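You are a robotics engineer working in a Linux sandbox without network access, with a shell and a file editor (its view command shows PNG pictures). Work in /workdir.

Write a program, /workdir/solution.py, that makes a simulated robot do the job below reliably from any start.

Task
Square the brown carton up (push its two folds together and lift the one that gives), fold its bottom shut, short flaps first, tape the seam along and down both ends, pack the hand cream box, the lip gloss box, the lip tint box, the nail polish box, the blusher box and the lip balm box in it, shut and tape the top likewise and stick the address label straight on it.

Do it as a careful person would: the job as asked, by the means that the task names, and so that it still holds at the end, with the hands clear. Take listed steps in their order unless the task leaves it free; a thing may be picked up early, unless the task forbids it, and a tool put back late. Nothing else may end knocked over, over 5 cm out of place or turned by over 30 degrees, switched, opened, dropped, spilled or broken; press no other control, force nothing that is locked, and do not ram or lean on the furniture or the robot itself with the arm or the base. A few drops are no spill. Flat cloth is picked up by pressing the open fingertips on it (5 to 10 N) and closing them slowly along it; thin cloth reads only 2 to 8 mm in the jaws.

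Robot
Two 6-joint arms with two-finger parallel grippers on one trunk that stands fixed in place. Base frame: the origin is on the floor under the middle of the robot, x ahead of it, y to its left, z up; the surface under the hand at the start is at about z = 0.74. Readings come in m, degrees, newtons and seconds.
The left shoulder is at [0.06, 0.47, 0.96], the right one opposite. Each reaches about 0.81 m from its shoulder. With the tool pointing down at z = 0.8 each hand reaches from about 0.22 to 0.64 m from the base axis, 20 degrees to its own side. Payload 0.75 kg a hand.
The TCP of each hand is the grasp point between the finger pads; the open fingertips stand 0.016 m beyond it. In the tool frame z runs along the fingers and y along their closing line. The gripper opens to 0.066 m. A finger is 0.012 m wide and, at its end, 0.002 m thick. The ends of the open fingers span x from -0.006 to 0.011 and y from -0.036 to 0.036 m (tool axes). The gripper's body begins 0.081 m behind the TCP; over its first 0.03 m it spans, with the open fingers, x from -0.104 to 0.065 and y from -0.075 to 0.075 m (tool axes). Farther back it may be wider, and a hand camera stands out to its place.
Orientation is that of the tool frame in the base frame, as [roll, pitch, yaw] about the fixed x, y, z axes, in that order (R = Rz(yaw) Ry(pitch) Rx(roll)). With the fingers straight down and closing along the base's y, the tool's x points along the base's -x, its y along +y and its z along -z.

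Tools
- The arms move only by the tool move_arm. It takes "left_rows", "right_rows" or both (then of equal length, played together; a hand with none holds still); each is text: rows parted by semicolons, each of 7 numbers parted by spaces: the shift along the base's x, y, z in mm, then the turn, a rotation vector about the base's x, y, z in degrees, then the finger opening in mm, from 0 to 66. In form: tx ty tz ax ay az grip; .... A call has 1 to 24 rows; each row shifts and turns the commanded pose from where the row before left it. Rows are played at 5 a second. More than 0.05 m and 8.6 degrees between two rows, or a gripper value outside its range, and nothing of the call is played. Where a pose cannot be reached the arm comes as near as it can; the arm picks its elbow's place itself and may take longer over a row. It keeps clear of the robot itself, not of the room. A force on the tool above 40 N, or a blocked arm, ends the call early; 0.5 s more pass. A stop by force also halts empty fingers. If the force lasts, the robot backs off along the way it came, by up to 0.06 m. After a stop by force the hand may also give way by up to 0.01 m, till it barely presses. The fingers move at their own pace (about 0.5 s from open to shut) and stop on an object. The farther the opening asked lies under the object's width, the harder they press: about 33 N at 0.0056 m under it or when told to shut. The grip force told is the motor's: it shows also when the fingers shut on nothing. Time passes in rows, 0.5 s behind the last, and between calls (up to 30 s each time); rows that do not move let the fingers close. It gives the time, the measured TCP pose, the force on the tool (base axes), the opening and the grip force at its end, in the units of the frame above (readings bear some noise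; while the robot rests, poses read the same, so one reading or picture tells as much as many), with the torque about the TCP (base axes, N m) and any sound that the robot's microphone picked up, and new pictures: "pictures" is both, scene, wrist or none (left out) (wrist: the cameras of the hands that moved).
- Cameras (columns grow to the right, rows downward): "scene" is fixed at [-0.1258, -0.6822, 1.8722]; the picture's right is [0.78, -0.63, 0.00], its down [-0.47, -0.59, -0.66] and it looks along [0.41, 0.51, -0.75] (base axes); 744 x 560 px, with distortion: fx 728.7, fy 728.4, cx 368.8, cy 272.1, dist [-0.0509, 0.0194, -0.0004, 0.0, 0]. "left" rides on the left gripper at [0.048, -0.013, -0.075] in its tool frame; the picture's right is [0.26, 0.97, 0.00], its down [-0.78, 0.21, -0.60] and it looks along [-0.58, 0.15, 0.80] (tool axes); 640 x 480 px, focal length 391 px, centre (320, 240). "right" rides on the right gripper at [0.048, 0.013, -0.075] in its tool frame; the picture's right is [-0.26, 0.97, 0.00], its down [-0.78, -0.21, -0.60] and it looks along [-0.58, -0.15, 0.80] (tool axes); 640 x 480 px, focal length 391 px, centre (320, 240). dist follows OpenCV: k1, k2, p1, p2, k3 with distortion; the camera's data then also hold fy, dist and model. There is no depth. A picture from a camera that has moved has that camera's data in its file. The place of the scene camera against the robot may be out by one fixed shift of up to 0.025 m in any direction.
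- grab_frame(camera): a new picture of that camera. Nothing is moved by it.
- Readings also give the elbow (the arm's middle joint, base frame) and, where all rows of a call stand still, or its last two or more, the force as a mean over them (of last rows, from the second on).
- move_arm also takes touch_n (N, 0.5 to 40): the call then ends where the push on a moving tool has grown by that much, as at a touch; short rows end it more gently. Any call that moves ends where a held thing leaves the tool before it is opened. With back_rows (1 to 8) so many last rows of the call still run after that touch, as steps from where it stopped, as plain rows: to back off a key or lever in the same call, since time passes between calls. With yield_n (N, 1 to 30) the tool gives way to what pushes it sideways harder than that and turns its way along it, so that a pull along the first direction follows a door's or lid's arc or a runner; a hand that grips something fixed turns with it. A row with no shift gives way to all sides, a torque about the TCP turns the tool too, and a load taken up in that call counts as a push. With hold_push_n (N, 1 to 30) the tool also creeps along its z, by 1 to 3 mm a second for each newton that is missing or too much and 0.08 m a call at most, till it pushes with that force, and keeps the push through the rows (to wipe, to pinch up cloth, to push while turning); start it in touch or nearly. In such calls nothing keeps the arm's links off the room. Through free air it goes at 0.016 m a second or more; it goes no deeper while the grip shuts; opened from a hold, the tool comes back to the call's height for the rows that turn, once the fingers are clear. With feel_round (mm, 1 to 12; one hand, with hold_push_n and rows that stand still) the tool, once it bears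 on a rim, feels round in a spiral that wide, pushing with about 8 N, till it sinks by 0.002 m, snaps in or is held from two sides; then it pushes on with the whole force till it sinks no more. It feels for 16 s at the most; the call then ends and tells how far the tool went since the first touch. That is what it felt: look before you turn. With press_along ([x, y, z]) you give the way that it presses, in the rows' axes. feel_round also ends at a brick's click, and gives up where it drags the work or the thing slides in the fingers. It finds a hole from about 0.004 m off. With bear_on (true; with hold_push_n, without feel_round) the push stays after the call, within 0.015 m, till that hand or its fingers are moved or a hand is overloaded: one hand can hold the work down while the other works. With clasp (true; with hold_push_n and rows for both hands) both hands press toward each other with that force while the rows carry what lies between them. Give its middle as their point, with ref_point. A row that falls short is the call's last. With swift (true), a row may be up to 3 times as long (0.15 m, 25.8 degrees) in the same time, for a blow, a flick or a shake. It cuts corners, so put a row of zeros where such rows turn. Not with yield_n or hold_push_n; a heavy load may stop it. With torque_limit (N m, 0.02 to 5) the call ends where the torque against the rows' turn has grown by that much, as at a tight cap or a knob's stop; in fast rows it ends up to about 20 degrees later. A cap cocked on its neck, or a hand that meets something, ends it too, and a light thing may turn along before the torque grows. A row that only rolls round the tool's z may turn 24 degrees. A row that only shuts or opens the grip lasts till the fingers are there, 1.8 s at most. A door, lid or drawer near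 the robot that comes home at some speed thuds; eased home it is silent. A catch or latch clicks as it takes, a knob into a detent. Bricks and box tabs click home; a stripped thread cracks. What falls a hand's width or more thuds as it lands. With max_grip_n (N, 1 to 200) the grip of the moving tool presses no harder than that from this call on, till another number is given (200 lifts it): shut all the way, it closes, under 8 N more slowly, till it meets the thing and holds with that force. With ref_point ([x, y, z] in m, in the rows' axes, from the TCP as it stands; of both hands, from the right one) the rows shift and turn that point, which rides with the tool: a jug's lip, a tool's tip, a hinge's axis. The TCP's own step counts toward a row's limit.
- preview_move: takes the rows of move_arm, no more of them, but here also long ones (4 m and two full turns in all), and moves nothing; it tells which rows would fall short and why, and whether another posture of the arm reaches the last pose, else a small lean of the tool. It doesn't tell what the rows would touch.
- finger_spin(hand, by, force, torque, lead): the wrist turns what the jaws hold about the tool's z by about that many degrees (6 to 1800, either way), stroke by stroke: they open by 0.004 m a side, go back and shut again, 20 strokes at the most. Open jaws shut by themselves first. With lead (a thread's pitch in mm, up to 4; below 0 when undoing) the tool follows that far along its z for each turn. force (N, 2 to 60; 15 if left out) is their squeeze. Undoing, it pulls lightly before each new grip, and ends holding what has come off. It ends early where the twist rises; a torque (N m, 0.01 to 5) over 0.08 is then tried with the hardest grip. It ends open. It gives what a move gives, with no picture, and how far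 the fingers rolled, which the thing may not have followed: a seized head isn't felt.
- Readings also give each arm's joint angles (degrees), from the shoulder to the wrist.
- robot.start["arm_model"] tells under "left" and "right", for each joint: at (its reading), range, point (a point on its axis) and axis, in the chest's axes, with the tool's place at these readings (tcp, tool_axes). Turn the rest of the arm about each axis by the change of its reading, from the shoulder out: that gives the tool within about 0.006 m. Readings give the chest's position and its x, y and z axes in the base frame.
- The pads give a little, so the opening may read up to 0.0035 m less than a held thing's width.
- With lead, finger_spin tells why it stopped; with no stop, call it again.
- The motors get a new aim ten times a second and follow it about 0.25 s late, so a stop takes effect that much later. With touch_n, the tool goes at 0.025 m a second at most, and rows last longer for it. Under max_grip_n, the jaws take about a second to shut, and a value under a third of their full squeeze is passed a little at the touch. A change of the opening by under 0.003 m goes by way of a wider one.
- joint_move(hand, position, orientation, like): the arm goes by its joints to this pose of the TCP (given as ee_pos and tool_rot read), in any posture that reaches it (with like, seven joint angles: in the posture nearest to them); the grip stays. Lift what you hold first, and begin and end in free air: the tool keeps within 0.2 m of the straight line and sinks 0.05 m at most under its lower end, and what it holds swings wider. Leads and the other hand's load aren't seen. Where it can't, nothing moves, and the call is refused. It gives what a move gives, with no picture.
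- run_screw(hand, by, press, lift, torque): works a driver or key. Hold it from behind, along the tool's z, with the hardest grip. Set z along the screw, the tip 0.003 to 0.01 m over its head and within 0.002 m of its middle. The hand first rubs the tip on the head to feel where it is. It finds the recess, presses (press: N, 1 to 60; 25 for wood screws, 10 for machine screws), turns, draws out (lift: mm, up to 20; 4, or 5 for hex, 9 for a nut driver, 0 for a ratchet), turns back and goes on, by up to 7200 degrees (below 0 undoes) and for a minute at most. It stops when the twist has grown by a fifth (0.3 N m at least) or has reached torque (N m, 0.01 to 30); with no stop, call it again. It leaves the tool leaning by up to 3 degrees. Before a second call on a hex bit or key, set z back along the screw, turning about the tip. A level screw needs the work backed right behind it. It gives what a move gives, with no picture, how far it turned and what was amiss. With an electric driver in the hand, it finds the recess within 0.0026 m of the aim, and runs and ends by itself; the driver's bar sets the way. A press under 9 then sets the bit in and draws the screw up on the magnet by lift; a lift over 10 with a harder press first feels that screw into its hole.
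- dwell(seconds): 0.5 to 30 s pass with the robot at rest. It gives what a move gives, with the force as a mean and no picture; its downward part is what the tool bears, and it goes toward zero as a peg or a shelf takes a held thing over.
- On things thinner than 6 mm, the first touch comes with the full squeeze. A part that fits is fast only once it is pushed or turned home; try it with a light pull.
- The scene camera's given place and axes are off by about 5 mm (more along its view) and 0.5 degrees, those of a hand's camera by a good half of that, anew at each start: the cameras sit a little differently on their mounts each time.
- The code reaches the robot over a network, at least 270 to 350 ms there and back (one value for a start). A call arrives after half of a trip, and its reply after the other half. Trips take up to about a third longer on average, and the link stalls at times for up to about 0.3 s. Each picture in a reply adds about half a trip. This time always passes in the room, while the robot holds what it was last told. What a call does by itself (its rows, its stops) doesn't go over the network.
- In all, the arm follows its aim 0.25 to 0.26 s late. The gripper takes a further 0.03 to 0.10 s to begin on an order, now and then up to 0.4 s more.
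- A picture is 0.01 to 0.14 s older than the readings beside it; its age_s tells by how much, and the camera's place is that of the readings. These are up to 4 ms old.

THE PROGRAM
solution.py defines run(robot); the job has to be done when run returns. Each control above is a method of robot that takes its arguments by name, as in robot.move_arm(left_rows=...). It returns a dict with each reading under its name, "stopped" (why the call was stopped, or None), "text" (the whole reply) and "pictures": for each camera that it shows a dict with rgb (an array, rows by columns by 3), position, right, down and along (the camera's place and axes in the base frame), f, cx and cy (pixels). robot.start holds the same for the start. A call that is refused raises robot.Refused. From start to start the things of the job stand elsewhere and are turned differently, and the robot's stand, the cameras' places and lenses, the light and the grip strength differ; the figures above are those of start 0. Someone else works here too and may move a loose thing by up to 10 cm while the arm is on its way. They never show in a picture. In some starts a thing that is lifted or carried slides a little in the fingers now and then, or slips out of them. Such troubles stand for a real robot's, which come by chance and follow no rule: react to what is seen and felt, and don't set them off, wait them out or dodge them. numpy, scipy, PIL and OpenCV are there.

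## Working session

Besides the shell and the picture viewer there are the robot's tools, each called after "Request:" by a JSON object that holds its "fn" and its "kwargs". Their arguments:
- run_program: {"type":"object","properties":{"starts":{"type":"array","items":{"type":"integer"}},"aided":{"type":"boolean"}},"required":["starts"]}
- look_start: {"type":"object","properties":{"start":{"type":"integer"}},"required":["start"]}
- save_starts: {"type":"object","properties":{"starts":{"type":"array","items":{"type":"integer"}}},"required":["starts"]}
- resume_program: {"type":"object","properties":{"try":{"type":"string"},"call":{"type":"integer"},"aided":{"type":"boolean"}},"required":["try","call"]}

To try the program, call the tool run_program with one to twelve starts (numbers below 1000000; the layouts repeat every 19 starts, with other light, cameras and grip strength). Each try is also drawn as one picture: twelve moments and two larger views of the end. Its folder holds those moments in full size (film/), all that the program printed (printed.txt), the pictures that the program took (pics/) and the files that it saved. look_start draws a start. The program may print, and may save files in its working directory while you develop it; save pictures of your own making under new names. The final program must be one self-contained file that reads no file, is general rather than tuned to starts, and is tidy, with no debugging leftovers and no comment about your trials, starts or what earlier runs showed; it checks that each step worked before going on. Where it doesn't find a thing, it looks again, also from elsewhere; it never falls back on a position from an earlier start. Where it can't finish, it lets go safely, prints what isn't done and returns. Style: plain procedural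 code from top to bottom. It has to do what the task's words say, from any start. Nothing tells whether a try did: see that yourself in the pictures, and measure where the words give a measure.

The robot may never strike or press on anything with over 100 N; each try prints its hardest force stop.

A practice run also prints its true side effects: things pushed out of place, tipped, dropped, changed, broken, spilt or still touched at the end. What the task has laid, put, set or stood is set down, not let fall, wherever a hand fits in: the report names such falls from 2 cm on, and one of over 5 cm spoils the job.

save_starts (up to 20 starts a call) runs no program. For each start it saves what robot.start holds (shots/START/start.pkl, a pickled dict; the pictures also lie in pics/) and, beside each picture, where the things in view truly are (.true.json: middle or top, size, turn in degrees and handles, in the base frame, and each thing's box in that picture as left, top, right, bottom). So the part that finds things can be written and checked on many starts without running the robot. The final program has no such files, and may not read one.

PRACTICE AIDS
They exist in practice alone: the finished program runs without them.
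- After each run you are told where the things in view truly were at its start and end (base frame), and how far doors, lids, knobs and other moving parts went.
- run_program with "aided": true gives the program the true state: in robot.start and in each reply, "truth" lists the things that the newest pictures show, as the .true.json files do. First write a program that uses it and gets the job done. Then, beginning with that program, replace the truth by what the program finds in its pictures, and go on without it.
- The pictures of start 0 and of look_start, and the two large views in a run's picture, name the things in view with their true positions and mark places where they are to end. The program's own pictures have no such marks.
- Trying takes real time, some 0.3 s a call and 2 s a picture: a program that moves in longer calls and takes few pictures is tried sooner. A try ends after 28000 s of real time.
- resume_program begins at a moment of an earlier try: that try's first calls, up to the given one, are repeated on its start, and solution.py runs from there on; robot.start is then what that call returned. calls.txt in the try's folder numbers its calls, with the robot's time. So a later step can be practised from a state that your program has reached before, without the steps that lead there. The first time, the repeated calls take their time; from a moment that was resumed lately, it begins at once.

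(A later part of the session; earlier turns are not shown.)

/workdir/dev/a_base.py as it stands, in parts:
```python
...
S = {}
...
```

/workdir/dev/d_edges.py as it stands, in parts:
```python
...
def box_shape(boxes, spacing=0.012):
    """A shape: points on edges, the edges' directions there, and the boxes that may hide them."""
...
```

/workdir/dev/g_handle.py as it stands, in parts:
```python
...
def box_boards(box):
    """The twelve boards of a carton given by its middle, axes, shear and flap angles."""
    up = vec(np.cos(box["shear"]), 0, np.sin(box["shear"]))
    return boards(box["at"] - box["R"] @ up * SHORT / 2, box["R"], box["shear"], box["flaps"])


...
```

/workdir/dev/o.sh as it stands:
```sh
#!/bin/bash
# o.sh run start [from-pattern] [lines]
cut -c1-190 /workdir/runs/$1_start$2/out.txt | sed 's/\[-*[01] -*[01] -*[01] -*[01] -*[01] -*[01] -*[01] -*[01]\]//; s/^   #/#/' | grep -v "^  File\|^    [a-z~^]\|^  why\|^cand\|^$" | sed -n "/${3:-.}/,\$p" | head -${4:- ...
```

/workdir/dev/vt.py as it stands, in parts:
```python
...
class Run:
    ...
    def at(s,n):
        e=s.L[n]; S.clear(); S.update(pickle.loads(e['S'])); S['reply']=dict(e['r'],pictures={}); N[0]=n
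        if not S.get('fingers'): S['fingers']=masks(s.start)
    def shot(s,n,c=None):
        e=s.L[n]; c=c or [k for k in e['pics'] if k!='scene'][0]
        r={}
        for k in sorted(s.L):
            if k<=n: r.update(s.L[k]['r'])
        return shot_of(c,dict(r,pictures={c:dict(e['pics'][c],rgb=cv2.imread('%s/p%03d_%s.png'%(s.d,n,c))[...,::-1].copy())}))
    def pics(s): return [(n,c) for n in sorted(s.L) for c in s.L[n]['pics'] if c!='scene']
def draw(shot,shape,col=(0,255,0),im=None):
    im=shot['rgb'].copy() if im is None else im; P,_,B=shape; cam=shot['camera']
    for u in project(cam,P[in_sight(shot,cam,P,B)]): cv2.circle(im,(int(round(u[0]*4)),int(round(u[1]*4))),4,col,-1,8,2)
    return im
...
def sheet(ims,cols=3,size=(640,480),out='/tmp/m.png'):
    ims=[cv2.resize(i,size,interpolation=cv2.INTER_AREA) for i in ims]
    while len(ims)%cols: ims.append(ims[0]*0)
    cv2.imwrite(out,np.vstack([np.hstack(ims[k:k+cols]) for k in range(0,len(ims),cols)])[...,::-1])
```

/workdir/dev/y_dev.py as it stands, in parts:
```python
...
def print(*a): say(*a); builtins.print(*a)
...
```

```bash
cd /workdir/dev; cat d_edges.py f_see.py e_survey.py
```

```text
# ---------------------------------------------------------------- fitting shapes to the edges in pictures

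def edge_field(shot, blur):
    """The picture's edges as doubled-angle vectors, so that text and grain cancel where they are blurred."""
    if "edges" not in shot:
        logs = np.log(cv2.GaussianBlur(shot["rgb"].astype(np.float32), (0, 0), 1.0) + 30)
        chroma = cv2.GaussianBlur(logs @ np.float32([[1, 4.5], [0, -5.85], [-1, 1.35]]), (0, 0), 1.0)
        layers = np.dstack([1.25 * logs.mean(2), chroma])
        dx, dy = (cv2.Sobel(layers, cv2.CV_32F, *order) / 8 for order in ((1, 0), (0, 1)))
        thin = cv2.Canny(*(np.clip(d * 4000, -3e4, 3e4).astype(np.int16) for d in (dx, dy)), 45, 80, L2gradient=True)
        field = ((dx + 1j * dy) ** 2).sum(2)
        length = np.maximum(abs(np.cos(np.angle(field) / 2)), abs(np.sin(np.angle(field) / 2)))
        field *= (thin > 0) * (S["fingers"][shot["name"]] == 0) / (abs(field) + 0.02 ** 2) / length
        shot["edges"] = {0: np.dstack([field.real, field.imag]).astype(np.float32)}
    if blur not in shot["edges"]:
        field = cv2.GaussianBlur(shot["edges"][0], (0, 0), blur) * (2.5 * blur)
        shot["edges"][blur] = field / np.maximum(norm(field, axis=2, keepdims=True), 1)
    return shot["edges"][blur]


def box_shape(boxes, spacing=0.012):
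    """A shape: points on edges, the edges' directions there, and the boxes that may hide them."""
    key = (boxes[2].tobytes(), spacing)
    if key not in EDGE_SAMPLES:
        EDGE_SAMPLES[key] = edge_samples(boxes[2], spacing)
    index, local, axis = EDGE_SAMPLES[key]
    return on_boxes(boxes, index, local), boxes[1][index, axis], boxes


EDGE_SAMPLES = {}


def in_sight(shot, cam, points, boxes):
    """Which points lie in the picture, hidden neither by the boxes nor by the camera's own fingers."""
    clear = sample(S["fingers"][shot["name"]], project(cam, points), 1.0) == 0
    return clear & ((points - cam["at"]) @ cam["axes"][:, 2] > 0.04) & (first_hit(boxes, cam["at"], points) > 0.997)


def edge_score(shots, shape, blur, seen=None, shifts=np.zeros((1, 3))):
    """The share of a shape's visible edges that lie on edges in the pictures, for each shift of it."""
    points, along, boxes = shape
    total, count = 0.0, 20
    for k, shot in enumerate(shots):
        cam = shot["camera"]
        keep = in_sight(shot, cam, points, boxes) if seen is None else seen[k]
        t = (project(cam, points[keep] + along[keep] * 1e-4) - project(cam, points[keep])) @ (1, 1j)
        normal = -t ** 2 / (abs(t) ** 2 + 1e-4)
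        pixels, field = project(cam, points[keep] + shifts[:, None]), edge_field(shot, blur)
        fit = sample(field[..., 0], pixels, 0.0) * normal.real + sample(field[..., 1], pixels, 0.0) * normal.imag
        total, count = total + np.maximum(fit, -0.1).sum(1), count + keep.sum()
    return total / count


def grid(reach, step):
    """Shifts on the table within a circle."""
    line = np.arange(-int(reach / step), int(reach / step) + 1) * step
    return np.array([(a, b, 0) for a in line for b in line if np.hypot(a, b) <= reach + step / 3])


def scan(shots, model, starts, shifts, blur, count=4):
    """The best few of all starts, each with the shift of its first two numbers that suits it best."""
    found = []
    for x in starts:
        scores = edge_score(shots, model(x), blur, shifts=shifts)
        found.append((scores.max(), np.r_[x[:2] + shifts[scores.argmax(), :2], x[2:]]))
    return [x for _, x in sorted(found, key=lambda item: -item[0])[:count]]


def refine(shots, model, x, steps, blurs=(3, 1.5)):
    """Adjust a model's numbers until its edges lie on those in the pictures. Returns the score and them."""
    for blur in blurs:
        points, _, boxes = model(x)
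        seen = [in_sight(s, s["camera"], points, boxes) for s in shots]
        scale = np.array(steps) * blur
        result = minimize(lambda u: -edge_score(shots, model(x + u * scale), blur, seen)[0], np.zeros(len(x)), method="Nelder-Mead",
                          options=dict(initial_simplex=np.vstack([np.zeros(len(x)), np.eye(len(x))]) - 0.2,
                                       xatol=0.1, fatol=0.002, maxfev=50 * len(x)))
        x = x + result.x * scale
    return -result.fun, x


def best_fit(shots, model, starts, steps):
    return max((refine(shots, model, x, steps) for x in starts), key=lambda item: item[0])


# ---------------------------------------------------------------- looking at the carton

def both_views(target, height=0.27):
    """Pictures of a place by both hands, each from its own side."""
    return look({h: (target + vec(-0.08, 0.17 * SIDE[h], height), target) for h in HANDS})


def see_flat():
    """Measure the flat carton's place anew."""
    shots = both_views(flat_middle(S["flat"]))
    place, _ = max((search_flat(s, camera(s), S["flat"], 0.16) for s in shots), key=lambda found: found[1])
    for reach in (10, 6, 3):
        matches = [flat_matches(s, camera(s), flat_carton(*place), reach) for s in shots]
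        place = least_squares(lambda x: np.concatenate([misfit(camera(s), flat_carton(*x), m) * 3 / reach
                                                        for s, m in zip(shots, matches)]), place, np.ones(3), steps=2)
    S["flat"] = place


def posed(box, x):
    """The carton at (x, y), turned about the vertical and sheared."""
    return dict(box, at=vec(x[0], x[1], box["at"][2] + (np.sin(x[3]) - np.sin(box["shear"])) * SHORT / 2 * box["R"][2, 2]),
                R=rot_z(x[2]) @ box["R"], shear=x[3])


def fit_flaps(shots, box, flaps):
    """The carton with some of its flaps at the angles that the pictures show."""
    for flap in flaps:
        def score(angle):
            trial = box_boards(dict(box, flaps=np.where(np.arange(8) == flap, angle, box["flaps"])))
            points, along, _ = box_shape(tuple(part[4 + flap:5 + flap] for part in trial), 0.006)
            return edge_score(shots, (points, along, trial), 2)[0] - 0.04 * abs(angle - box["flaps"][flap])

        box = dict(box, flaps=np.where(np.arange(8) == flap, max(rad(np.arange(-90, 103, 3)), key=score), box["flaps"]))
    return box


def fit_box(shots, box, reach, turns, shears, flaps):
    """The carton's pose in some pictures, searched for round a guess, and how well it fits."""
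    def model(x):
        return box_shape(box_boards(posed(box, x)))

    steps = (0.001, 0.001, 0.01, 0.01 * (len(shears) > 1))
    starts = [vec(*box["at"][:2], a, shear) for a in rad(turns) for shear in box["shear"] + rad(shears) if shear > 0]
    _, x = best_fit(shots, model, scan(shots, model, starts, grid(reach, 0.007), 5), steps)
    box = fit_flaps(shots, posed(box, x), flaps)
    score, x = refine(shots, model, vec(*x[:2], 0, x[3]), steps)
    return score, posed(box, x)


def see_box(flaps=(), shears=(0,), others=()):
    """Measure the carton's pose anew, and the angles of some flaps. It may have come to other poses than expected."""
    guesses, target = [S["box"], *others], S["box"]["at"]
    for least, height in ((0.34, 0.29), (0.3, 0.33), (0.24, 0.26)):
        shots = both_views(target, height)
        fits = [fit_box(shots, S["box"], 0.035, np.arange(-12, 13, 4), shears, flaps)]
        if fits[0][0] < 0.45:
            fits += [fit_box(shots, box, 0.14, np.arange(-45, 46, 5), shears, flaps) for box in guesses]
        score, box = max(fits, key=lambda fit: fit[0])
        centred = norm(box["at"] - target) < 0.07
        if score > least:
            S["box"], target = box, box["at"]
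            if centred:
                return
    raise Unfinished("the carton is not to be seen")


# ---------------------------------------------------------------- first look

def hand_points(p, R):
    """A few points on the outside of the gripper and its cameras."""
    local = [(0, 0.036, TIP), (0, -0.036, TIP), (0.065, 0, -0.08), (-0.104, 0, -0.085), (-0.1, 0, -0.125),
             (0.025, 0.075, -0.08), (0.025, -0.075, -0.08), (-0.025, 0.075, -0.08), (-0.025, -0.075, -0.08)]
    return p + np.array(local) @ R.T


def clear_above(hand, q0, q1, floor):
    """Whether the gripper keeps above a height, and off the card, on a way by the joints."""
    points = np.vstack([hand_points(*fk(hand, q0 + (q1 - q0) * t)) for t in np.linspace(0, 1, 12)])
    return points[:, 2].min() > floor and np.all(points[:, 0] < 0.60 + 0.4 * np.minimum(points[:, 2] - TABLE, 0.3))


def view_posture(hand, eye, target, roll):
    """A posture that looks at the target from eye, or from a place nearer to the shoulder."""
    for back in np.arange(0, 0.21, 0.03):
        place = eye - back * heading(bearing(eye - SHOULDER[hand]))
        for share in (1, 0.6, 0.2):
            q = ik(hand, *view_pose(hand, place, target, roll * share))
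            if q is not None and q[4] > 0.3 and abs(q[3]) < 1.5 and q[2] > 0.65 and clear_above(hand, q, q, 0.87):
                return q
    return None


def vote_on_flat(shots):
    """The place of the flat carton that most pictures agree on."""
    found = [search_flat(s, camera(s)) for s in shots]

    def backers(place):
        return [(p, score) for p, score in found
                if norm(flat_middle(p) - flat_middle(place)) < 0.06 and abs(wrap(p[2] - place[2])) < rad(20)]

    best = max((backers(p) for p, _ in found), key=lambda group: sum(score for _, score in group))
    yaw = bearing(sum(heading(p[2]) for p, _ in best))
    return vec(*(np.mean([flat_middle(p) for p, _ in best], 0) - 0.07 * heading(yaw))[:2], yaw)


def survey_shots():
    """Pictures of the middle of the table by each hand, in postures that differ as much as may be."""
    middle, shots = vec(0.42, 0.02, TABLE), []
    for h in HANDS:
        s = SIDE[h]
        views = (((-0.04, 0.22 * s, 0.29), 0), ((0.02, 0.12 * s, 0.28), -70 * s), ((-0.08, 0.10 * s, 0.27), 20 * s),
                 ((-0.16, 0.02 * s, 0.28), 90 * s), ((-0.19, 0.12 * s, 0.25), 0))
        for shift, roll in views:
            q = view_posture(h, middle + shift, middle, rad(roll))
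            if q is not None and clear_above(h, S["q"][h], q, 0.85):
                swing({h: [q]}, rest=2, pictures="wrist")
                shots.append(snap(h))
                if len(shots) == 1:
                    middle = np.clip(flat_middle(vote_on_flat(shots)), (0.34, -0.1, TABLE), (0.5, 0.1, TABLE))
        swing({h: [parked(h)]})
    return shots


def survey():
    """Find the flat carton and calibrate both arms and their cameras on it."""
    for h in HANDS:
        if not (jump(h, parked(h)) or jump(h, parked(h))):
            raise Unfinished("the %s arm does not move" % h)
    for least in (45, 40, 25):
        shots = survey_shots()
        parts, place, fits = calibrate(shots, vote_on_flat(shots[::2]))
        if np.sort(fits)[1] >= least:
            break
    else:
        raise Unfinished("the flat carton is not to be seen")
    for h, (offset, mount) in parts.items():
        S["mount"][h], S["offset"][h], S["q"][h] = mount, offset, S["q"][h] + offset
        S["fingers"][h] = finger_mask([s for s in shots if s["name"] == h])
    S["flat"] = place
```

```bash
cd /workdir/dev; ./o.sh 059 72 "STEP 5" 150 | grep "SEEN\|true\|fit\|PUT\|set_down" | cut -c1-120 | head -60; cat > z37.py <<'E'
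exec(open("vt.py").read())
r=Run('059_start72'); P=[p for p in r.pics() if 299<p[0]<306]; print(P); ims=[]
for n,c in P[:6]:
    r.at(n); sh_=r.shot(n,c); ims.append(draw(sh_,box_shape(box_boards(S['box']))))
sheet(ims,3)
E
python3 z37.py
```

```text
   fit 0.52 reach 0.04 box [414 25 860] X-89 Yz-90 sh92 [90 90 90 90 0 0 0 0]
SEEN #182 turn_over box [414 25 860] X-89 Yz-90 sh92 [90 90 90 90 0 0 0 0]
#182    true box [415 23 859] X-89/-0 Yz-90 sh87 [90 90 90 90 1 -1 0 -1]
   fit 0.52 reach 0.04 box [380 27 813] X-87 Yz0 sh92 [90 90 90 90 0 0 0 0]
SEEN #192 turn_over box [380 27 813] X-87 Yz0 sh92 [90 90 90 90 0 0 0 0]
#192    true box [380 22 814] X-87/0 Yz-0 sh88 [90 90 90 90 -0 -1 0 -1]
   fit 0.53 reach 0.04 box [387 25 790] X-89 Yz90 sh92 [90 90 90 90 0 -6 0 0]
SEEN #202 stand_on_bench box [387 25 790] X-89 Yz90 sh92 [90 90 90 90 0 -6 0 0]
#202    true box [388 22 790] X-90/0 Yz90 sh88 [90 90 90 90 0 -1 1 -1]
#209 set_down l[-2 0 -2] w 0.026
#210 set_down l[-2 -1 -0] w 0.026
#212 set_down l[-3 -0 0] w 0.0364
PUT lip tint box 
   fit 0.57 reach 0.04 box [389 32 790] X-91 Yz90 sh92 [90 90 90 90 -69 -60 -66 -75]
SEEN #235 pack_all box [389 32 790] X-91 Yz90 sh92 [90 90 90 90 -69 -60 -66 -75]
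#235    true box [390 30 790] X-91/-0 Yz90 sh87 [90 90 90 90 -72 -72 -74 -73]
   fit 0.25 reach 0.01 box [384 31 790] X-88 Yz90 sh92 [90 90 90 90 -69 -60 -66 -75]
   fit 0.38 reach 0.04 box [389 32 790] X-91 Yz90 sh92 [90 90 90 90 -69 -60 -66 -75]
   fit 0.38 reach 0.14 box [389 32 790] X-91 Yz90 sh92 [90 90 90 90 -69 -60 -66 -75]
SEEN #242 follow_carton box [389 32 790] X-91 Yz90 sh92 [90 90 90 90 -69 -60 -66 -75]
#242    true box [390 30 790] X-91/-0 Yz90 sh87 [90 90 90 90 -72 -72 -74 -73]
#244    true box [390 30 790] X-91/-0 Yz90 sh87 [90 90 90 90 -72 -72 -74 -73]
#245 set_down l[0 1 -0] w 0.0363
#246 set_down l[1 1 -1] w 0.0363
#248 set_down l[2 -2 -3] w 0.0464
PUT hand cream box cream 2,-1,-3 y0 t0
   fit 0.32 reach 0.01 box [388 31 790] X-88 Yz90 sh92 [90 90 90 90 -69 -60 -66 -75]
#253    true box [390 30 790] X-91/-0 Yz90 sh87 [90 90 90 90 -72 -72 -74 -73]
#254 set_down l[1 2 -0] w 0.0244
#255 set_down l[1 1 0] w 0.0244
#257 set_down l[2 -1 -4] w 0.0344
PUT lip gloss box cream 2,-1,-3 y0 t0; gloss -79,2,1 y3 t0
   fit 0.30 reach 0.01 box [388 29 790] X-89 Yz90 sh92 [90 90 90 90 -69 -60 -66 -75]
   fit 0.36 reach 0.04 box [389 28 790] X-91 Yz90 sh92 [90 90 90 90 -69 -60 -66 -75]
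   fit 0.35 reach 0.14 box [389 28 790] X-91 Yz90 sh92 [90 90 90 90 -69 -60 -66 -75]
SEEN #263 follow_carton box [389 28 790] X-91 Yz90 sh92 [90 90 90 90 -69 -60 -66 -75]
#263    true box [390 30 790] X-91/-0 Yz90 sh87 [90 90 90 90 -72 -72 -74 -73]
#265    true box [390 30 790] X-91/-0 Yz90 sh87 [90 90 90 90 -72 -72 -74 -73]
#266 set_down l[1 -1 3] w 0.0263
#267 set_down l[2 -1 2] w 0.0263
#269 set_down l[1 -2 -3] w 0.0362
PUT lip tint box cream 2,-1,-3 y0 t0; gloss -79,2,1 y3 t0; tint -48,3,1 y0 t0
   fit 0.31 reach 0.01 box [385 15 790] X-90 Yz90 sh92 [90 90 90 90 -69 -60 -66 -75]
#275    true box [390 30 790] X-91/-0 Yz90 sh87 [90 90 90 90 -72 -72 -74 -73]
#276 set_down l[-0 -1 3] w 0.0329
#277 set_down l[1 -6 25] w 0.0332
#278 set_down l[4 -3 25] w 0.0332
#279 set_down l[3 -4 25] w 0.0332
#280 set_down l[0 -3 2] w 0.0332
#282 set_down l[1 -2 -1] w 0.0419
PUT nail polish box cream 2,0,-3 y1 t0; gloss -79,3,1 y4 t0; tint -48,5,1 y1 t0; polish 47,-10,1 y2 t90
   fit 0.24 reach 0.01 box [392 28 790] X-90 Yz90 sh92 [90 90 90 90 -69 -60 -66 -75]
   fit 0.38 reach 0.04 box [391 25 790] X-91 Yz90 sh92 [90 90 90 90 -69 -60 -66 -75]
   fit 0.38 reach 0.14 box [391 25 790] X-91 Yz90 sh92 [90 90 90 90 -69 -60 -66 -75]
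SEEN #289 follow_carton box [391 25 790] X-91 Yz90 sh92 [90 90 90 90 -69 -60 -66 -75]
#289    true box [392 27 790] X-92/0 Yz90 sh88 [90 90 90 90 -72 -71 -74 -73]
#291    true box [392 27 790] X-92/0 Yz90 sh88 [90 90 90 90 -72 -71 -74 -73]
#292 set_down l[-1 -2 1] w 0.0522
#293 set_down l[1 -1 3] w 0.0522
#295 set_down l[0 0 -4] w 0.0622
[(300, 'left'), (301, 'right'), (301, 'left'), (302, 'right'), (302, 'left'), (303, 'right'), (303, 'left')]
```

View /tmp/m.png

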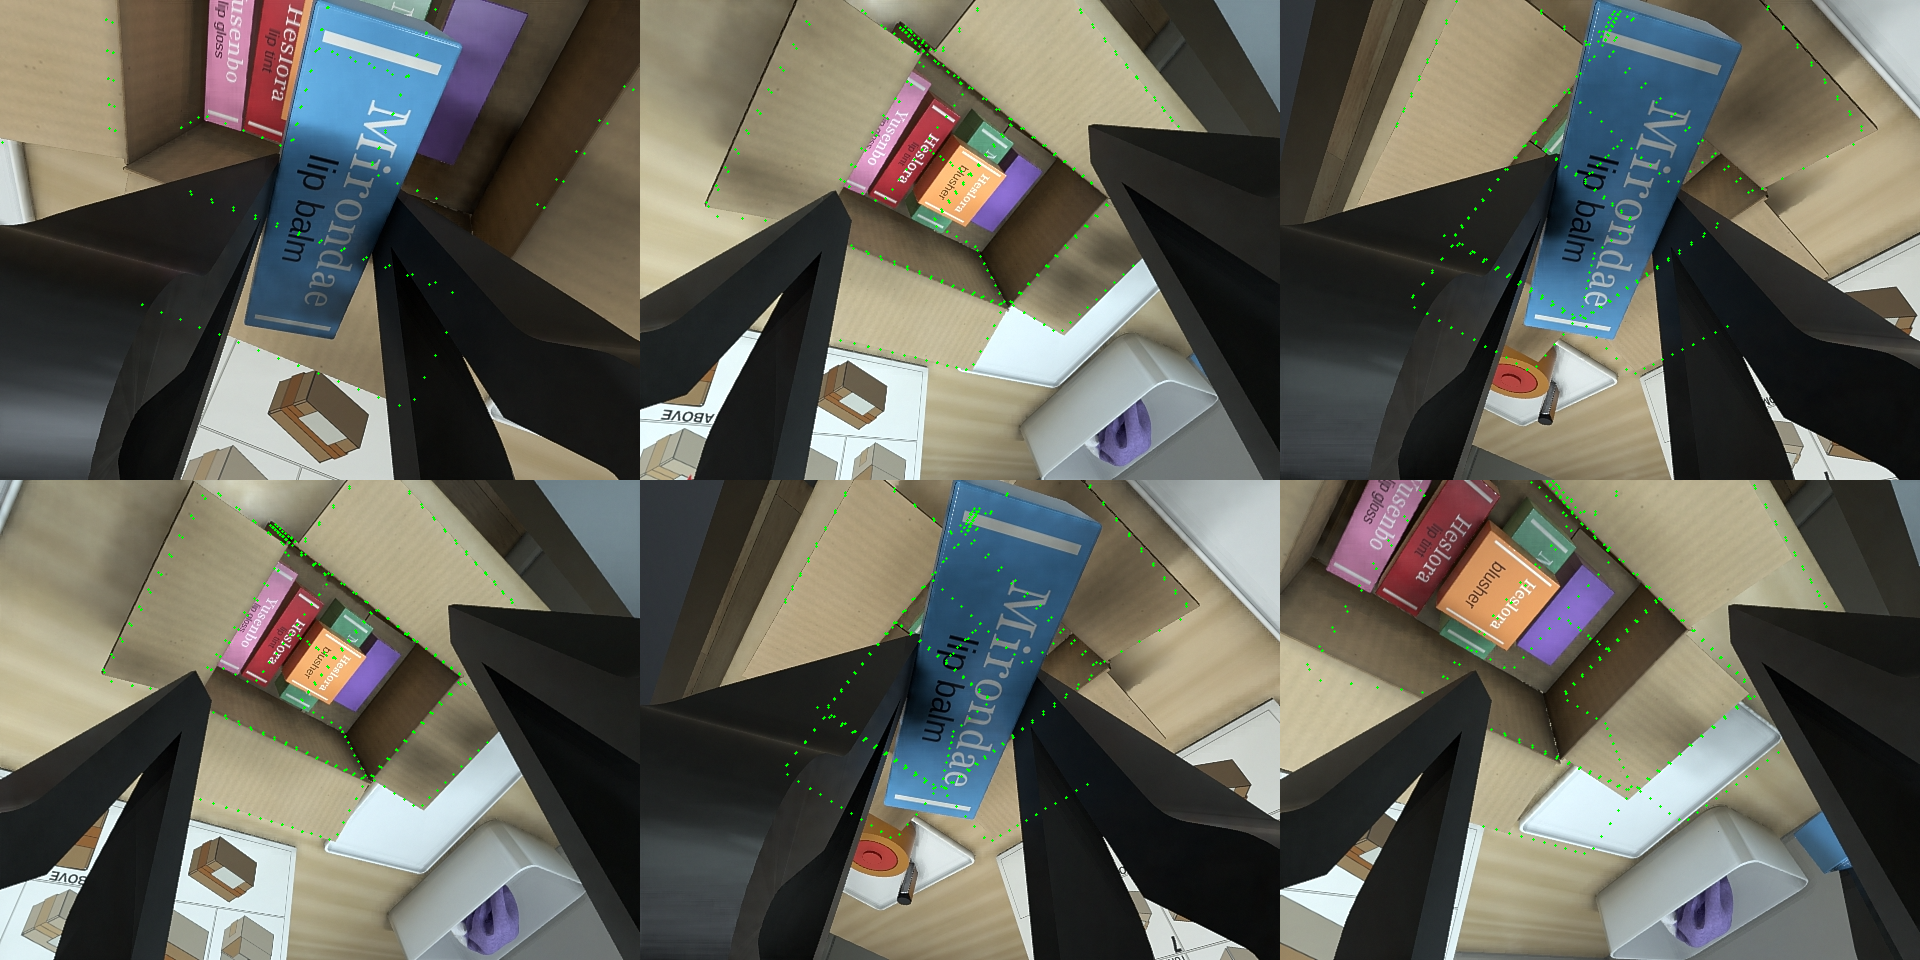

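```bash
cd /workdir/dev; ls -la ../runs/059_start{57,72}/log.pkl; df -h /workdir | tail -1; cat l_things.py; sed -n 1,75p b_vision.py
```

```text
-rw-r--r-- 1 agent agent 1039566482 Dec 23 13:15 ../runs/059_start57/log.pkl
-rw-r--r-- 1 agent agent  732738663 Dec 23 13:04 ../runs/059_start72/log.pkl
/dev/vda        252G   34G   48G  42% /


# ---------------------------------------------------------------- finding the goods, the gun and the label

# Hue (degrees), how far it may be off, and the least strength of each colour.
COLOURS = {"hand cream box": (-148, 28, 0.15), "lip gloss box": (25, 13, 0.2), "lip tint box": (2, 11, 0.45),
           "nail polish box": (62, 16, 0.25), "blusher box": (-42, 11, 0.3), "lip balm box": (150, 28, 0.15),
           "gun": (-3, 14, 0.45)}
GOODS_TRAY, TOOL_TRAY, FEEDER = vec(0.115, 0.15, 0.0065), vec(0.14, 0.18, 0.0065), vec(0.06, 0.059, 0.037)
TRAY_FLOOR, LABEL_HEIGHT = TABLE + 0.005, TABLE + 0.08


def colour_mask(shot, name):
    """The pixels of a thing's colour, after balancing on what has been palest in this camera's pictures."""
    if "hue" not in shot:
        logs = np.log(cv2.GaussianBlur(shot["rgb"].astype(np.float32), (0, 0), 1.3) + 8)
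        hue = logs[..., 0] - logs[..., 1] + 1j * (logs[..., 2] - logs[..., 1])
        pale = np.where((abs(hue) < 0.4) & (shot["rgb"].max(2) < 250), logs.min(2), 0)
        white, whites = hue[pale >= np.percentile(pale, 93)], S["whites"][shot["name"]]
        whites.append((np.median(white.real), np.median(white.imag)))
        shot["hue"] = hue - complex(*np.median(whites, 0))
    angle, spread, least = COLOURS[name]
    turned = shot["hue"] * np.exp(-1j * rad(angle))
    return ((abs(np.angle(turned)) < rad(spread)) & (turned.real > least) & (shot["light"] > 3.2)).astype(np.uint8)


def blobs(shots, colour, z, area):
    """The middles of patches of a colour in the pictures, taken to lie at a height; those nearest to an area first."""
    found = []
    for shot in shots:
        mask = cv2.morphologyEx(colour_mask(shot, colour), cv2.MORPH_OPEN, np.ones((3, 3)))
        mask = cv2.morphologyEx(mask, cv2.MORPH_CLOSE, np.ones((9, 9)))
        for contour in cv2.findContours(mask, cv2.RETR_EXTERNAL, cv2.CHAIN_APPROX_SIMPLE)[0]:
            hull = on_level(shot["camera"], cv2.convexHull(contour)[:, 0], z)[:, :2].astype(np.float32)
            m = cv2.moments(hull)
            if 0.2 * area < m["m00"] < 3.5 * area:
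                found.append((abs(np.log(m["m00"] / area)), vec(m["m10"], m["m01"]) / m["m00"]))
    middles = []
    for _, middle in sorted(found, key=lambda item: item[0]):
        if middle[0] < 0.75 and all(norm(middle - other) > 0.015 for other in middles):
            middles.append(middle)
    return middles[:3]


def share_of(shots, colour, points):
    """The share of the points that show a colour, in the picture where it is greatest."""
    return max(sample(colour_mask(s, colour).astype(np.float32), project(s["camera"], points), 0.0).mean() for s in shots)


def find_block(shots, half, z, places, reach, yaws=None, colour=None):
    """The best fit (score, x y yaw) of an upright box near some places, if wanted of a colour."""
    def model(x):
        return box_shape(block(vec(x[0], x[1], z), x[2], half), min(0.012, half[0] / 4))

    yaws = rad(np.arange(0, 180, 6)) if yaws is None else yaws
    starts = [vec(*place[:2], yaw) for place in places for yaw in yaws]
    best = (0.0, None)
    for x in scan(shots, model, starts, grid(reach, 0.004), 4, 8):
        score, x = refine(shots, model, x, (0.001, 0.001, 0.01))
        if colour:
            top = np.column_stack([rim(x, x[2], 0.7 * half[:2]), np.full(24, z + half[2])])
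            score *= min(1, 0.3 + share_of(shots, colour, top))
        best = max(best, (score, x), key=lambda item: item[0])
    return best


def find_good(shots, name):
    """The best fit of one of the goods among the patches of its colour, away from the gun's red handle."""
    size = GOODS[name][0]
    places = [p for p in blobs(shots, name, TRAY_FLOOR + 0.8 * size[2], 1.3 * size[0] * size[1])
              if norm(p - (S["gun"][0] + S["gun"][1] @ HANDLE)[:2]) > 0.13]
    return find_block(shots, size / 2, TRAY_FLOOR + size[2] / 2, places, 0.2 * size[1], colour=name)


def ring(centre, radius, count=36):
    a = np.arange(count) * 2 * np.pi / count
    return centre + radius * np.column_stack([np.cos(a), np.sin(a), 0 * a]), np.column_stack([-np.sin(a), np.cos(a), 0 * a])


def line(a, b, count=12):
    return np.linspace(a, b, count), np.tile(unit(np.subtract(b, a)), (count, 1))


def gun_outline(edge_on=False):
    """The gun's edges in its own axes: the roll with its hub, the roller, the tape between them and the handle."""
    face = 0.024 * EZ
    handle = box_shape(block((-0.0885, -0.0185, 0), 0, (0.065, 0.011, 0.0165)), 0.008)
    lines = [handle[:2], ring(ROLL + face, 0.054), ring(ROLL + face, 0.038), ring(ROLL - face, 0.054),
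             ring(ROLLER + face, ROLLER_RADIUS, 12), line(vec(0.086, 0.03, 0) + face, vec(0.131, -0.054, 0) + face)]
    if edge_on:
        lines += [line(p - face, p + face, 8) for p in (ROLL - 0.055 * EX, ROLL + 0.055 * EX, ROLLER + ROLLER_RADIUS * EX)]
    solid = [block(ROLL, rad(a), (0.037, 0.037, 0.023)) for a in (0, 30, 60)]
    return (*joined(lines), joined([handle[2]] + solid))


def moved(shape, at, axes):
    points, along, (centres, box_axes, halves) = shape
    return at + points @ axes.T, along @ axes.T, (at + centres @ axes.T, box_axes @ axes.T, halves)


def find_gun(shots, near=None):
    """The best fit (score, place and axes) of the gun lying on its side, near a guess or with a red patch for its hub."""
    outline, z = gun_outline(), TRAY_FLOOR + 0.029

    def pose(x):
        return vec(x[0], x[1], z) - rot_z(x[2]) @ ROLL, rot_z(x[2])

    def model(x):
        return moved(outline, *pose(x))

    if near is None:
        hubs = blobs(shots, "gun", z + 0.024, 0.0045)
        starts = [vec(*hub, yaw) for hub in hubs for yaw in rad(np.arange(0, 360, 6))]
    else:
        starts = [vec(*(near[0] + near[1] @ ROLL)[:2], bearing(near[1][:, 0]) + a) for a in rad([-3, 0, 3])]
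    if not starts:
        return 0.0, None
    score, x = best_fit(shots, model, scan(shots, model, starts, grid(0.025, 0.005), 4), (0.001, 0.001, 0.01))
    return score, pose(x)


def find_label(shots, near, reach):
    """The best fit (score, middle and heading) of the label on its feeder, round a guess."""
    sheet = box_shape(block((0, 0, 0), 0, (*LABEL / 2, 0.0001)), 0.004)
    feeder = box_shape(block((0.025, 0, -0.0005 - FEEDER[2]), 0, FEEDER))
    outline = (*joined([sheet[:2], feeder[:2]]), feeder[2])

    def model(x):
        return moved(outline, vec(x[0], x[1], LABEL_HEIGHT), rot_z(x[2]))

    starts = [vec(*near[0][:2], near[1] + a) for a in rad(np.arange(-30, 31, 5))]
    score, x = best_fit(shots, model, scan(shots, model, starts, grid(reach, 0.005), 4), (0.001, 0.001, 0.01))
    return score, (vec(x[0], x[1], LABEL_HEIGHT), x[2])


def find_hold(shots):
    """The best fit (score, the tool's pose in the gun's axes) of the gun as it hangs in the right hand."""
    outline, (p, R) = gun_outline(True), where("right")

    def hold(x):
        return shifted(gun_hold(x[0]), vec(x[1], 0, x[2]))

    def model(x):
        axes = R @ hold(x)[1].T
        return moved(outline, p - axes @ hold(x)[0], axes)

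    starts = [vec(pitch, a, b) for pitch in rad(np.arange(8, 64, 2)) for a in (-0.014, -0.007, 0, 0.007) for b in (-0.007, 0, 0.007)]
    starts.sort(key=lambda x: -edge_score(shots, model(x), 5)[0])
    score, x = best_fit(shots, model, starts[:4], (0.004, 0.001, 0.001))
    return score, hold(x)


def view_down(hand, target):
    return look({hand: (target + vec(-0.1, 0.02 * SIDE[hand], 0.32), target)})


def sweep(hand):
    """Places to look at on a hand's side of the table."""
    return [vec(x, y * SIDE[hand], TABLE) for x, y in ((0.47, 0.32), (0.45, 0.48), (0.47, 0.17), (0.32, 0.35), (0.6, 0.33), (0.33, 0.1))]


def see_gun():
    """Look for the gun where it lay, and then all over its side of the table."""
    for target in ([S["gun"][0]] if "gun" in S else []) + sweep("right"):
        shots = view_down("right", target)
        score, gun = find_gun(shots)
        if score > 0.45:
            S["gun"], S["things"]["gun"] = gun, gun_blocks(*gun)
            return shots
    raise Unfinished("the tape gun is not to be seen")


def see_label():
    """Look for the label where it was, or beside the gun."""
    at, axes = S["gun"]
    near = S.get("label", (at - 0.14 * axes[:, 1], bearing(axes[:, 0])))
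    for shift in ((0, 0), (0, -0.08), (-0.08, 0.04), (0.08, 0.04)):
        shots = view_down("right", near[0] + (*shift, 0))
        score, label = find_label(shots, near, 0.13)
        if score > 0.45:
            middle, yaw = S["label"] = label
            S["things"]["feeder"] = block(middle + 0.009 * heading(yaw) - 0.037 * EZ, yaw, (0.075, 0.06, 0.038))
            return shots
    raise Unfinished("the label is not to be seen")


def label_on_feeder():
    """Whether the left camera, from across the table, still shows something white on the feeder."""
    middle, yaw = S["label"]
    shot, = look({"left": (vec(0.3, 0.05, 1.15), middle)})
    points = np.column_stack([rim(middle + 0.02 * heading(yaw), yaw, (0.025, 0.025)), np.full(24, middle[2])])
    return np.mean(sample(shot["light"], project(shot["camera"], points), 0.0) > 4.4) > 0.5


def note_good(name, x):
    """Keep a good's place, with its length pointing away from the left shoulder."""
    size, yaw = GOODS[name][0], x[2] + np.pi / 2
    beside = "goods tray" in S["things"] and gap_to_boxes(vec(x[0], x[1], TRAY_FLOOR, 0)[None], S["things"]["goods tray"]) > 0
    at = vec(x[0], x[1], (TABLE if beside else TRAY_FLOOR) + size[2] / 2)
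    before = S["goods"][name][1] if name in S["goods"] and abs(np.cos(yaw - S["goods"][name][1])) > 0.97 else -0.5
    S["goods"][name] = at, yaw + np.pi * (np.cos(yaw - before) < 0)
    S["things"][name] = block(at, x[2], size / 2)


def check_good(shot, name):
    """Measure a good's place anew from just above it. False if it is no longer there."""
    (at, yaw), size = S["goods"][name], GOODS[name][0]
    score, x = find_block([shot], size / 2, at[2], [at], 0.014, yaw - np.pi / 2 + rad([-8, -4, 0, 4, 8]), name)
    if score > 0.3 and norm(x[:2] - at[:2]) < 0.018:
        note_good(name, x)
        return True
    return False


def see_goods(names):
    """Look for some of the goods; each next view is of where those that were found lie, or else of a new place."""
    known = [S["goods"][name][0] for name in names if name in S["goods"]]
    targets, shots, best = known[:1] + sweep("left"), [], {name: (0.0, None) for name in names}
    for k in range(len(targets) + 1):
        found = [x for score, x in best.values() if score > 0.4]
        if len(found) == len(names) and (known or k > 1):
            break
        shots += view_down("left", vec(*np.mean(found, 0)[:2], TABLE) if k == 1 and found else targets[max(k - 1, 0)])
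        best = {name: max(best[name], find_good(shots[-1:], name), key=lambda fit: fit[0]) for name in names}
    for name, (score, x) in best.items():
        if score < 0.28:
            raise Unfinished("the %s is not to be seen" % name)
        note_good(name, x)
    return shots


def lies_in_carton(name):
    """Whether a patch of a good's colour is seen inside the carton."""
    at = S["box"]["at"]
    shots = look({"left": (at + vec(-0.03, 0.05, 0.27), at)})
    return any(norm(p - at[:2]) < 0.09 for p in blobs(shots, name, FLOOR + 0.04, 0.0015))


def see_things():
    """Find the gun, the label, the goods and the trays that they lie on."""
    shots = see_gun() + see_label()
    at, axes = S["gun"]
    _, x = find_block(shots, TOOL_TRAY, TABLE + TOOL_TRAY[2], [at - 0.07 * axes[:, 1]], 0.1,
                      bearing(axes[:, 1]) + rad(np.arange(-20, 21, 5)))
    S["things"]["tool tray"] = block((x[0], x[1], TABLE + TOOL_TRAY[2]), x[2], TOOL_TRAY)
    park("right")
    shots = see_goods(list(GOODS))
    _, x = find_block(shots[:3], GOODS_TRAY, TABLE + GOODS_TRAY[2], [np.median([at for at, _ in S["goods"].values()], 0)], 0.06)
    S["things"]["goods tray"] = block((x[0], x[1], TABLE + GOODS_TRAY[2]), x[2], GOODS_TRAY)

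# ---------------------------------------------------------------- cameras

CAMERA_AT = {h: vec(0.0483, -0.0128 * SIDE[h], -0.075) for h in HANDS}
CAMERA_AXES = {h: tool(vec(-0.577, 0.153 * SIDE[h], 0.802), x=vec(0.256 * SIDE[h], 0.967, 0)) for h in HANDS}
FINGER_CORNERS = np.array([[0.008, -0.0337, TIP], [0.008, 0.0337, TIP]])


def shot_of(name, reply):
    """A picture with what is needed to tell later where its camera truly was."""
    picture = reply["pictures"][name]
    u, _, v = np.linalg.svd(np.column_stack([picture[k] for k in ("right", "down", "along")]))
    rgb = np.asarray(picture["rgb"])
    logs = np.log(cv2.GaussianBlur(rgb.astype(np.float32), (0, 0), 0.9) + 2)
    shot = {"name": name, "rgb": rgb, "at": np.array(picture["position"], float), "axes": u @ v,
            "f": vec(picture["f"], picture.get("fy", picture["f"])), "centre": vec(picture["cx"], picture["cy"]),
            "dist": np.array(picture.get("dist", np.zeros(5)), float), "light": logs.mean(2),
            "red": logs[..., 0] - 1.3 * logs[..., 1] + 0.3 * logs[..., 2], "warm": logs[..., 0] - logs[..., 2],
            "q": {h: read_joints(h, reply) for h in HANDS}, "width": {h: reply[h + "_width"] for h in HANDS}}
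    shot["camera"] = camera(shot)
    return shot


def snap(name):
    last = S["reply"]
    return shot_of(name, last if name in (last.get("pictures") or {}) else call("grab_frame", camera=name))


def camera(shot, offset=None, mount=None):
    """The true place and axes of a picture's camera, with its lens."""
    name = shot["name"]
    mount = S["mount"][name] if mount is None else mount
    if name == "scene":
        at, axes = shot["at"] + mount[:3], turn(mount[3:]) @ shot["axes"]
    else:
        p0, R0 = fk(name, shot["q"][name])
        p1, R1 = fk(name, shot["q"][name] + (S["offset"][name] if offset is None else offset))
        at = p1 + R1 @ (R0.T @ (shot["at"] - p0) + mount[:3])
        axes = R1 @ turn(mount[3:]) @ R0.T @ shot["axes"]
    return {"at": at, "axes": axes, "f": shot["f"], "centre": shot["centre"], "dist": shot["dist"]}


def project(cam, points):
    d = (np.asarray(points) - cam["at"]) @ cam["axes"]
    xy = d[..., :2] / np.maximum(d[..., 2:], 1e-3)
    r2 = np.minimum((xy ** 2).sum(-1, keepdims=True), 1.5)
    return cam["centre"] + cam["f"] * xy * (1 + cam["dist"][0] * r2 + cam["dist"][1] * r2 ** 2)


def on_level(cam, pixels, z):
    """Where the rays through these pixels meet the level plane at height z."""
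    xy = (np.asarray(pixels, float) - cam["centre"]) / cam["f"]
    xy = xy / (1 + cam["dist"][0] * (xy ** 2).sum(-1, keepdims=True))
    rays = np.concatenate([xy, np.ones_like(xy[..., :1])], -1) @ cam["axes"].T
    return cam["at"] + rays * (z - cam["at"][2]) / rays[..., 2:]


def sample(image, pixels, outside=np.nan):
    return map_coordinates(image, [pixels[..., 1], pixels[..., 0]], order=1, cval=outside, output=np.float32)


def view_pose(hand, eye, target, roll=0.0):
    """Tool pose that has the camera at eye and the target in the clear part of its picture."""
    along = unit(target - eye)
    outward = heading(bearing(eye - SHOULDER[hand]) + roll)
    R = tool(along, y=outward + 0.5 * EZ) @ turn(-0.13 * EX) @ CAMERA_AXES[hand].T
    return eye - R @ CAMERA_AT[hand], R


def dark_mask(shot):
    """Pixels that show the robot, the floor or other large dark and colourless things."""
    if "dark" not in shot:
        level = np.percentile(shot["light"], 85)
        dark = (shot["light"] < level - 1.5) | ((shot["light"] < level - 0.75) & (shot["warm"] < 0.33))
        size = 5 if shot["name"] == "scene" else 11
```

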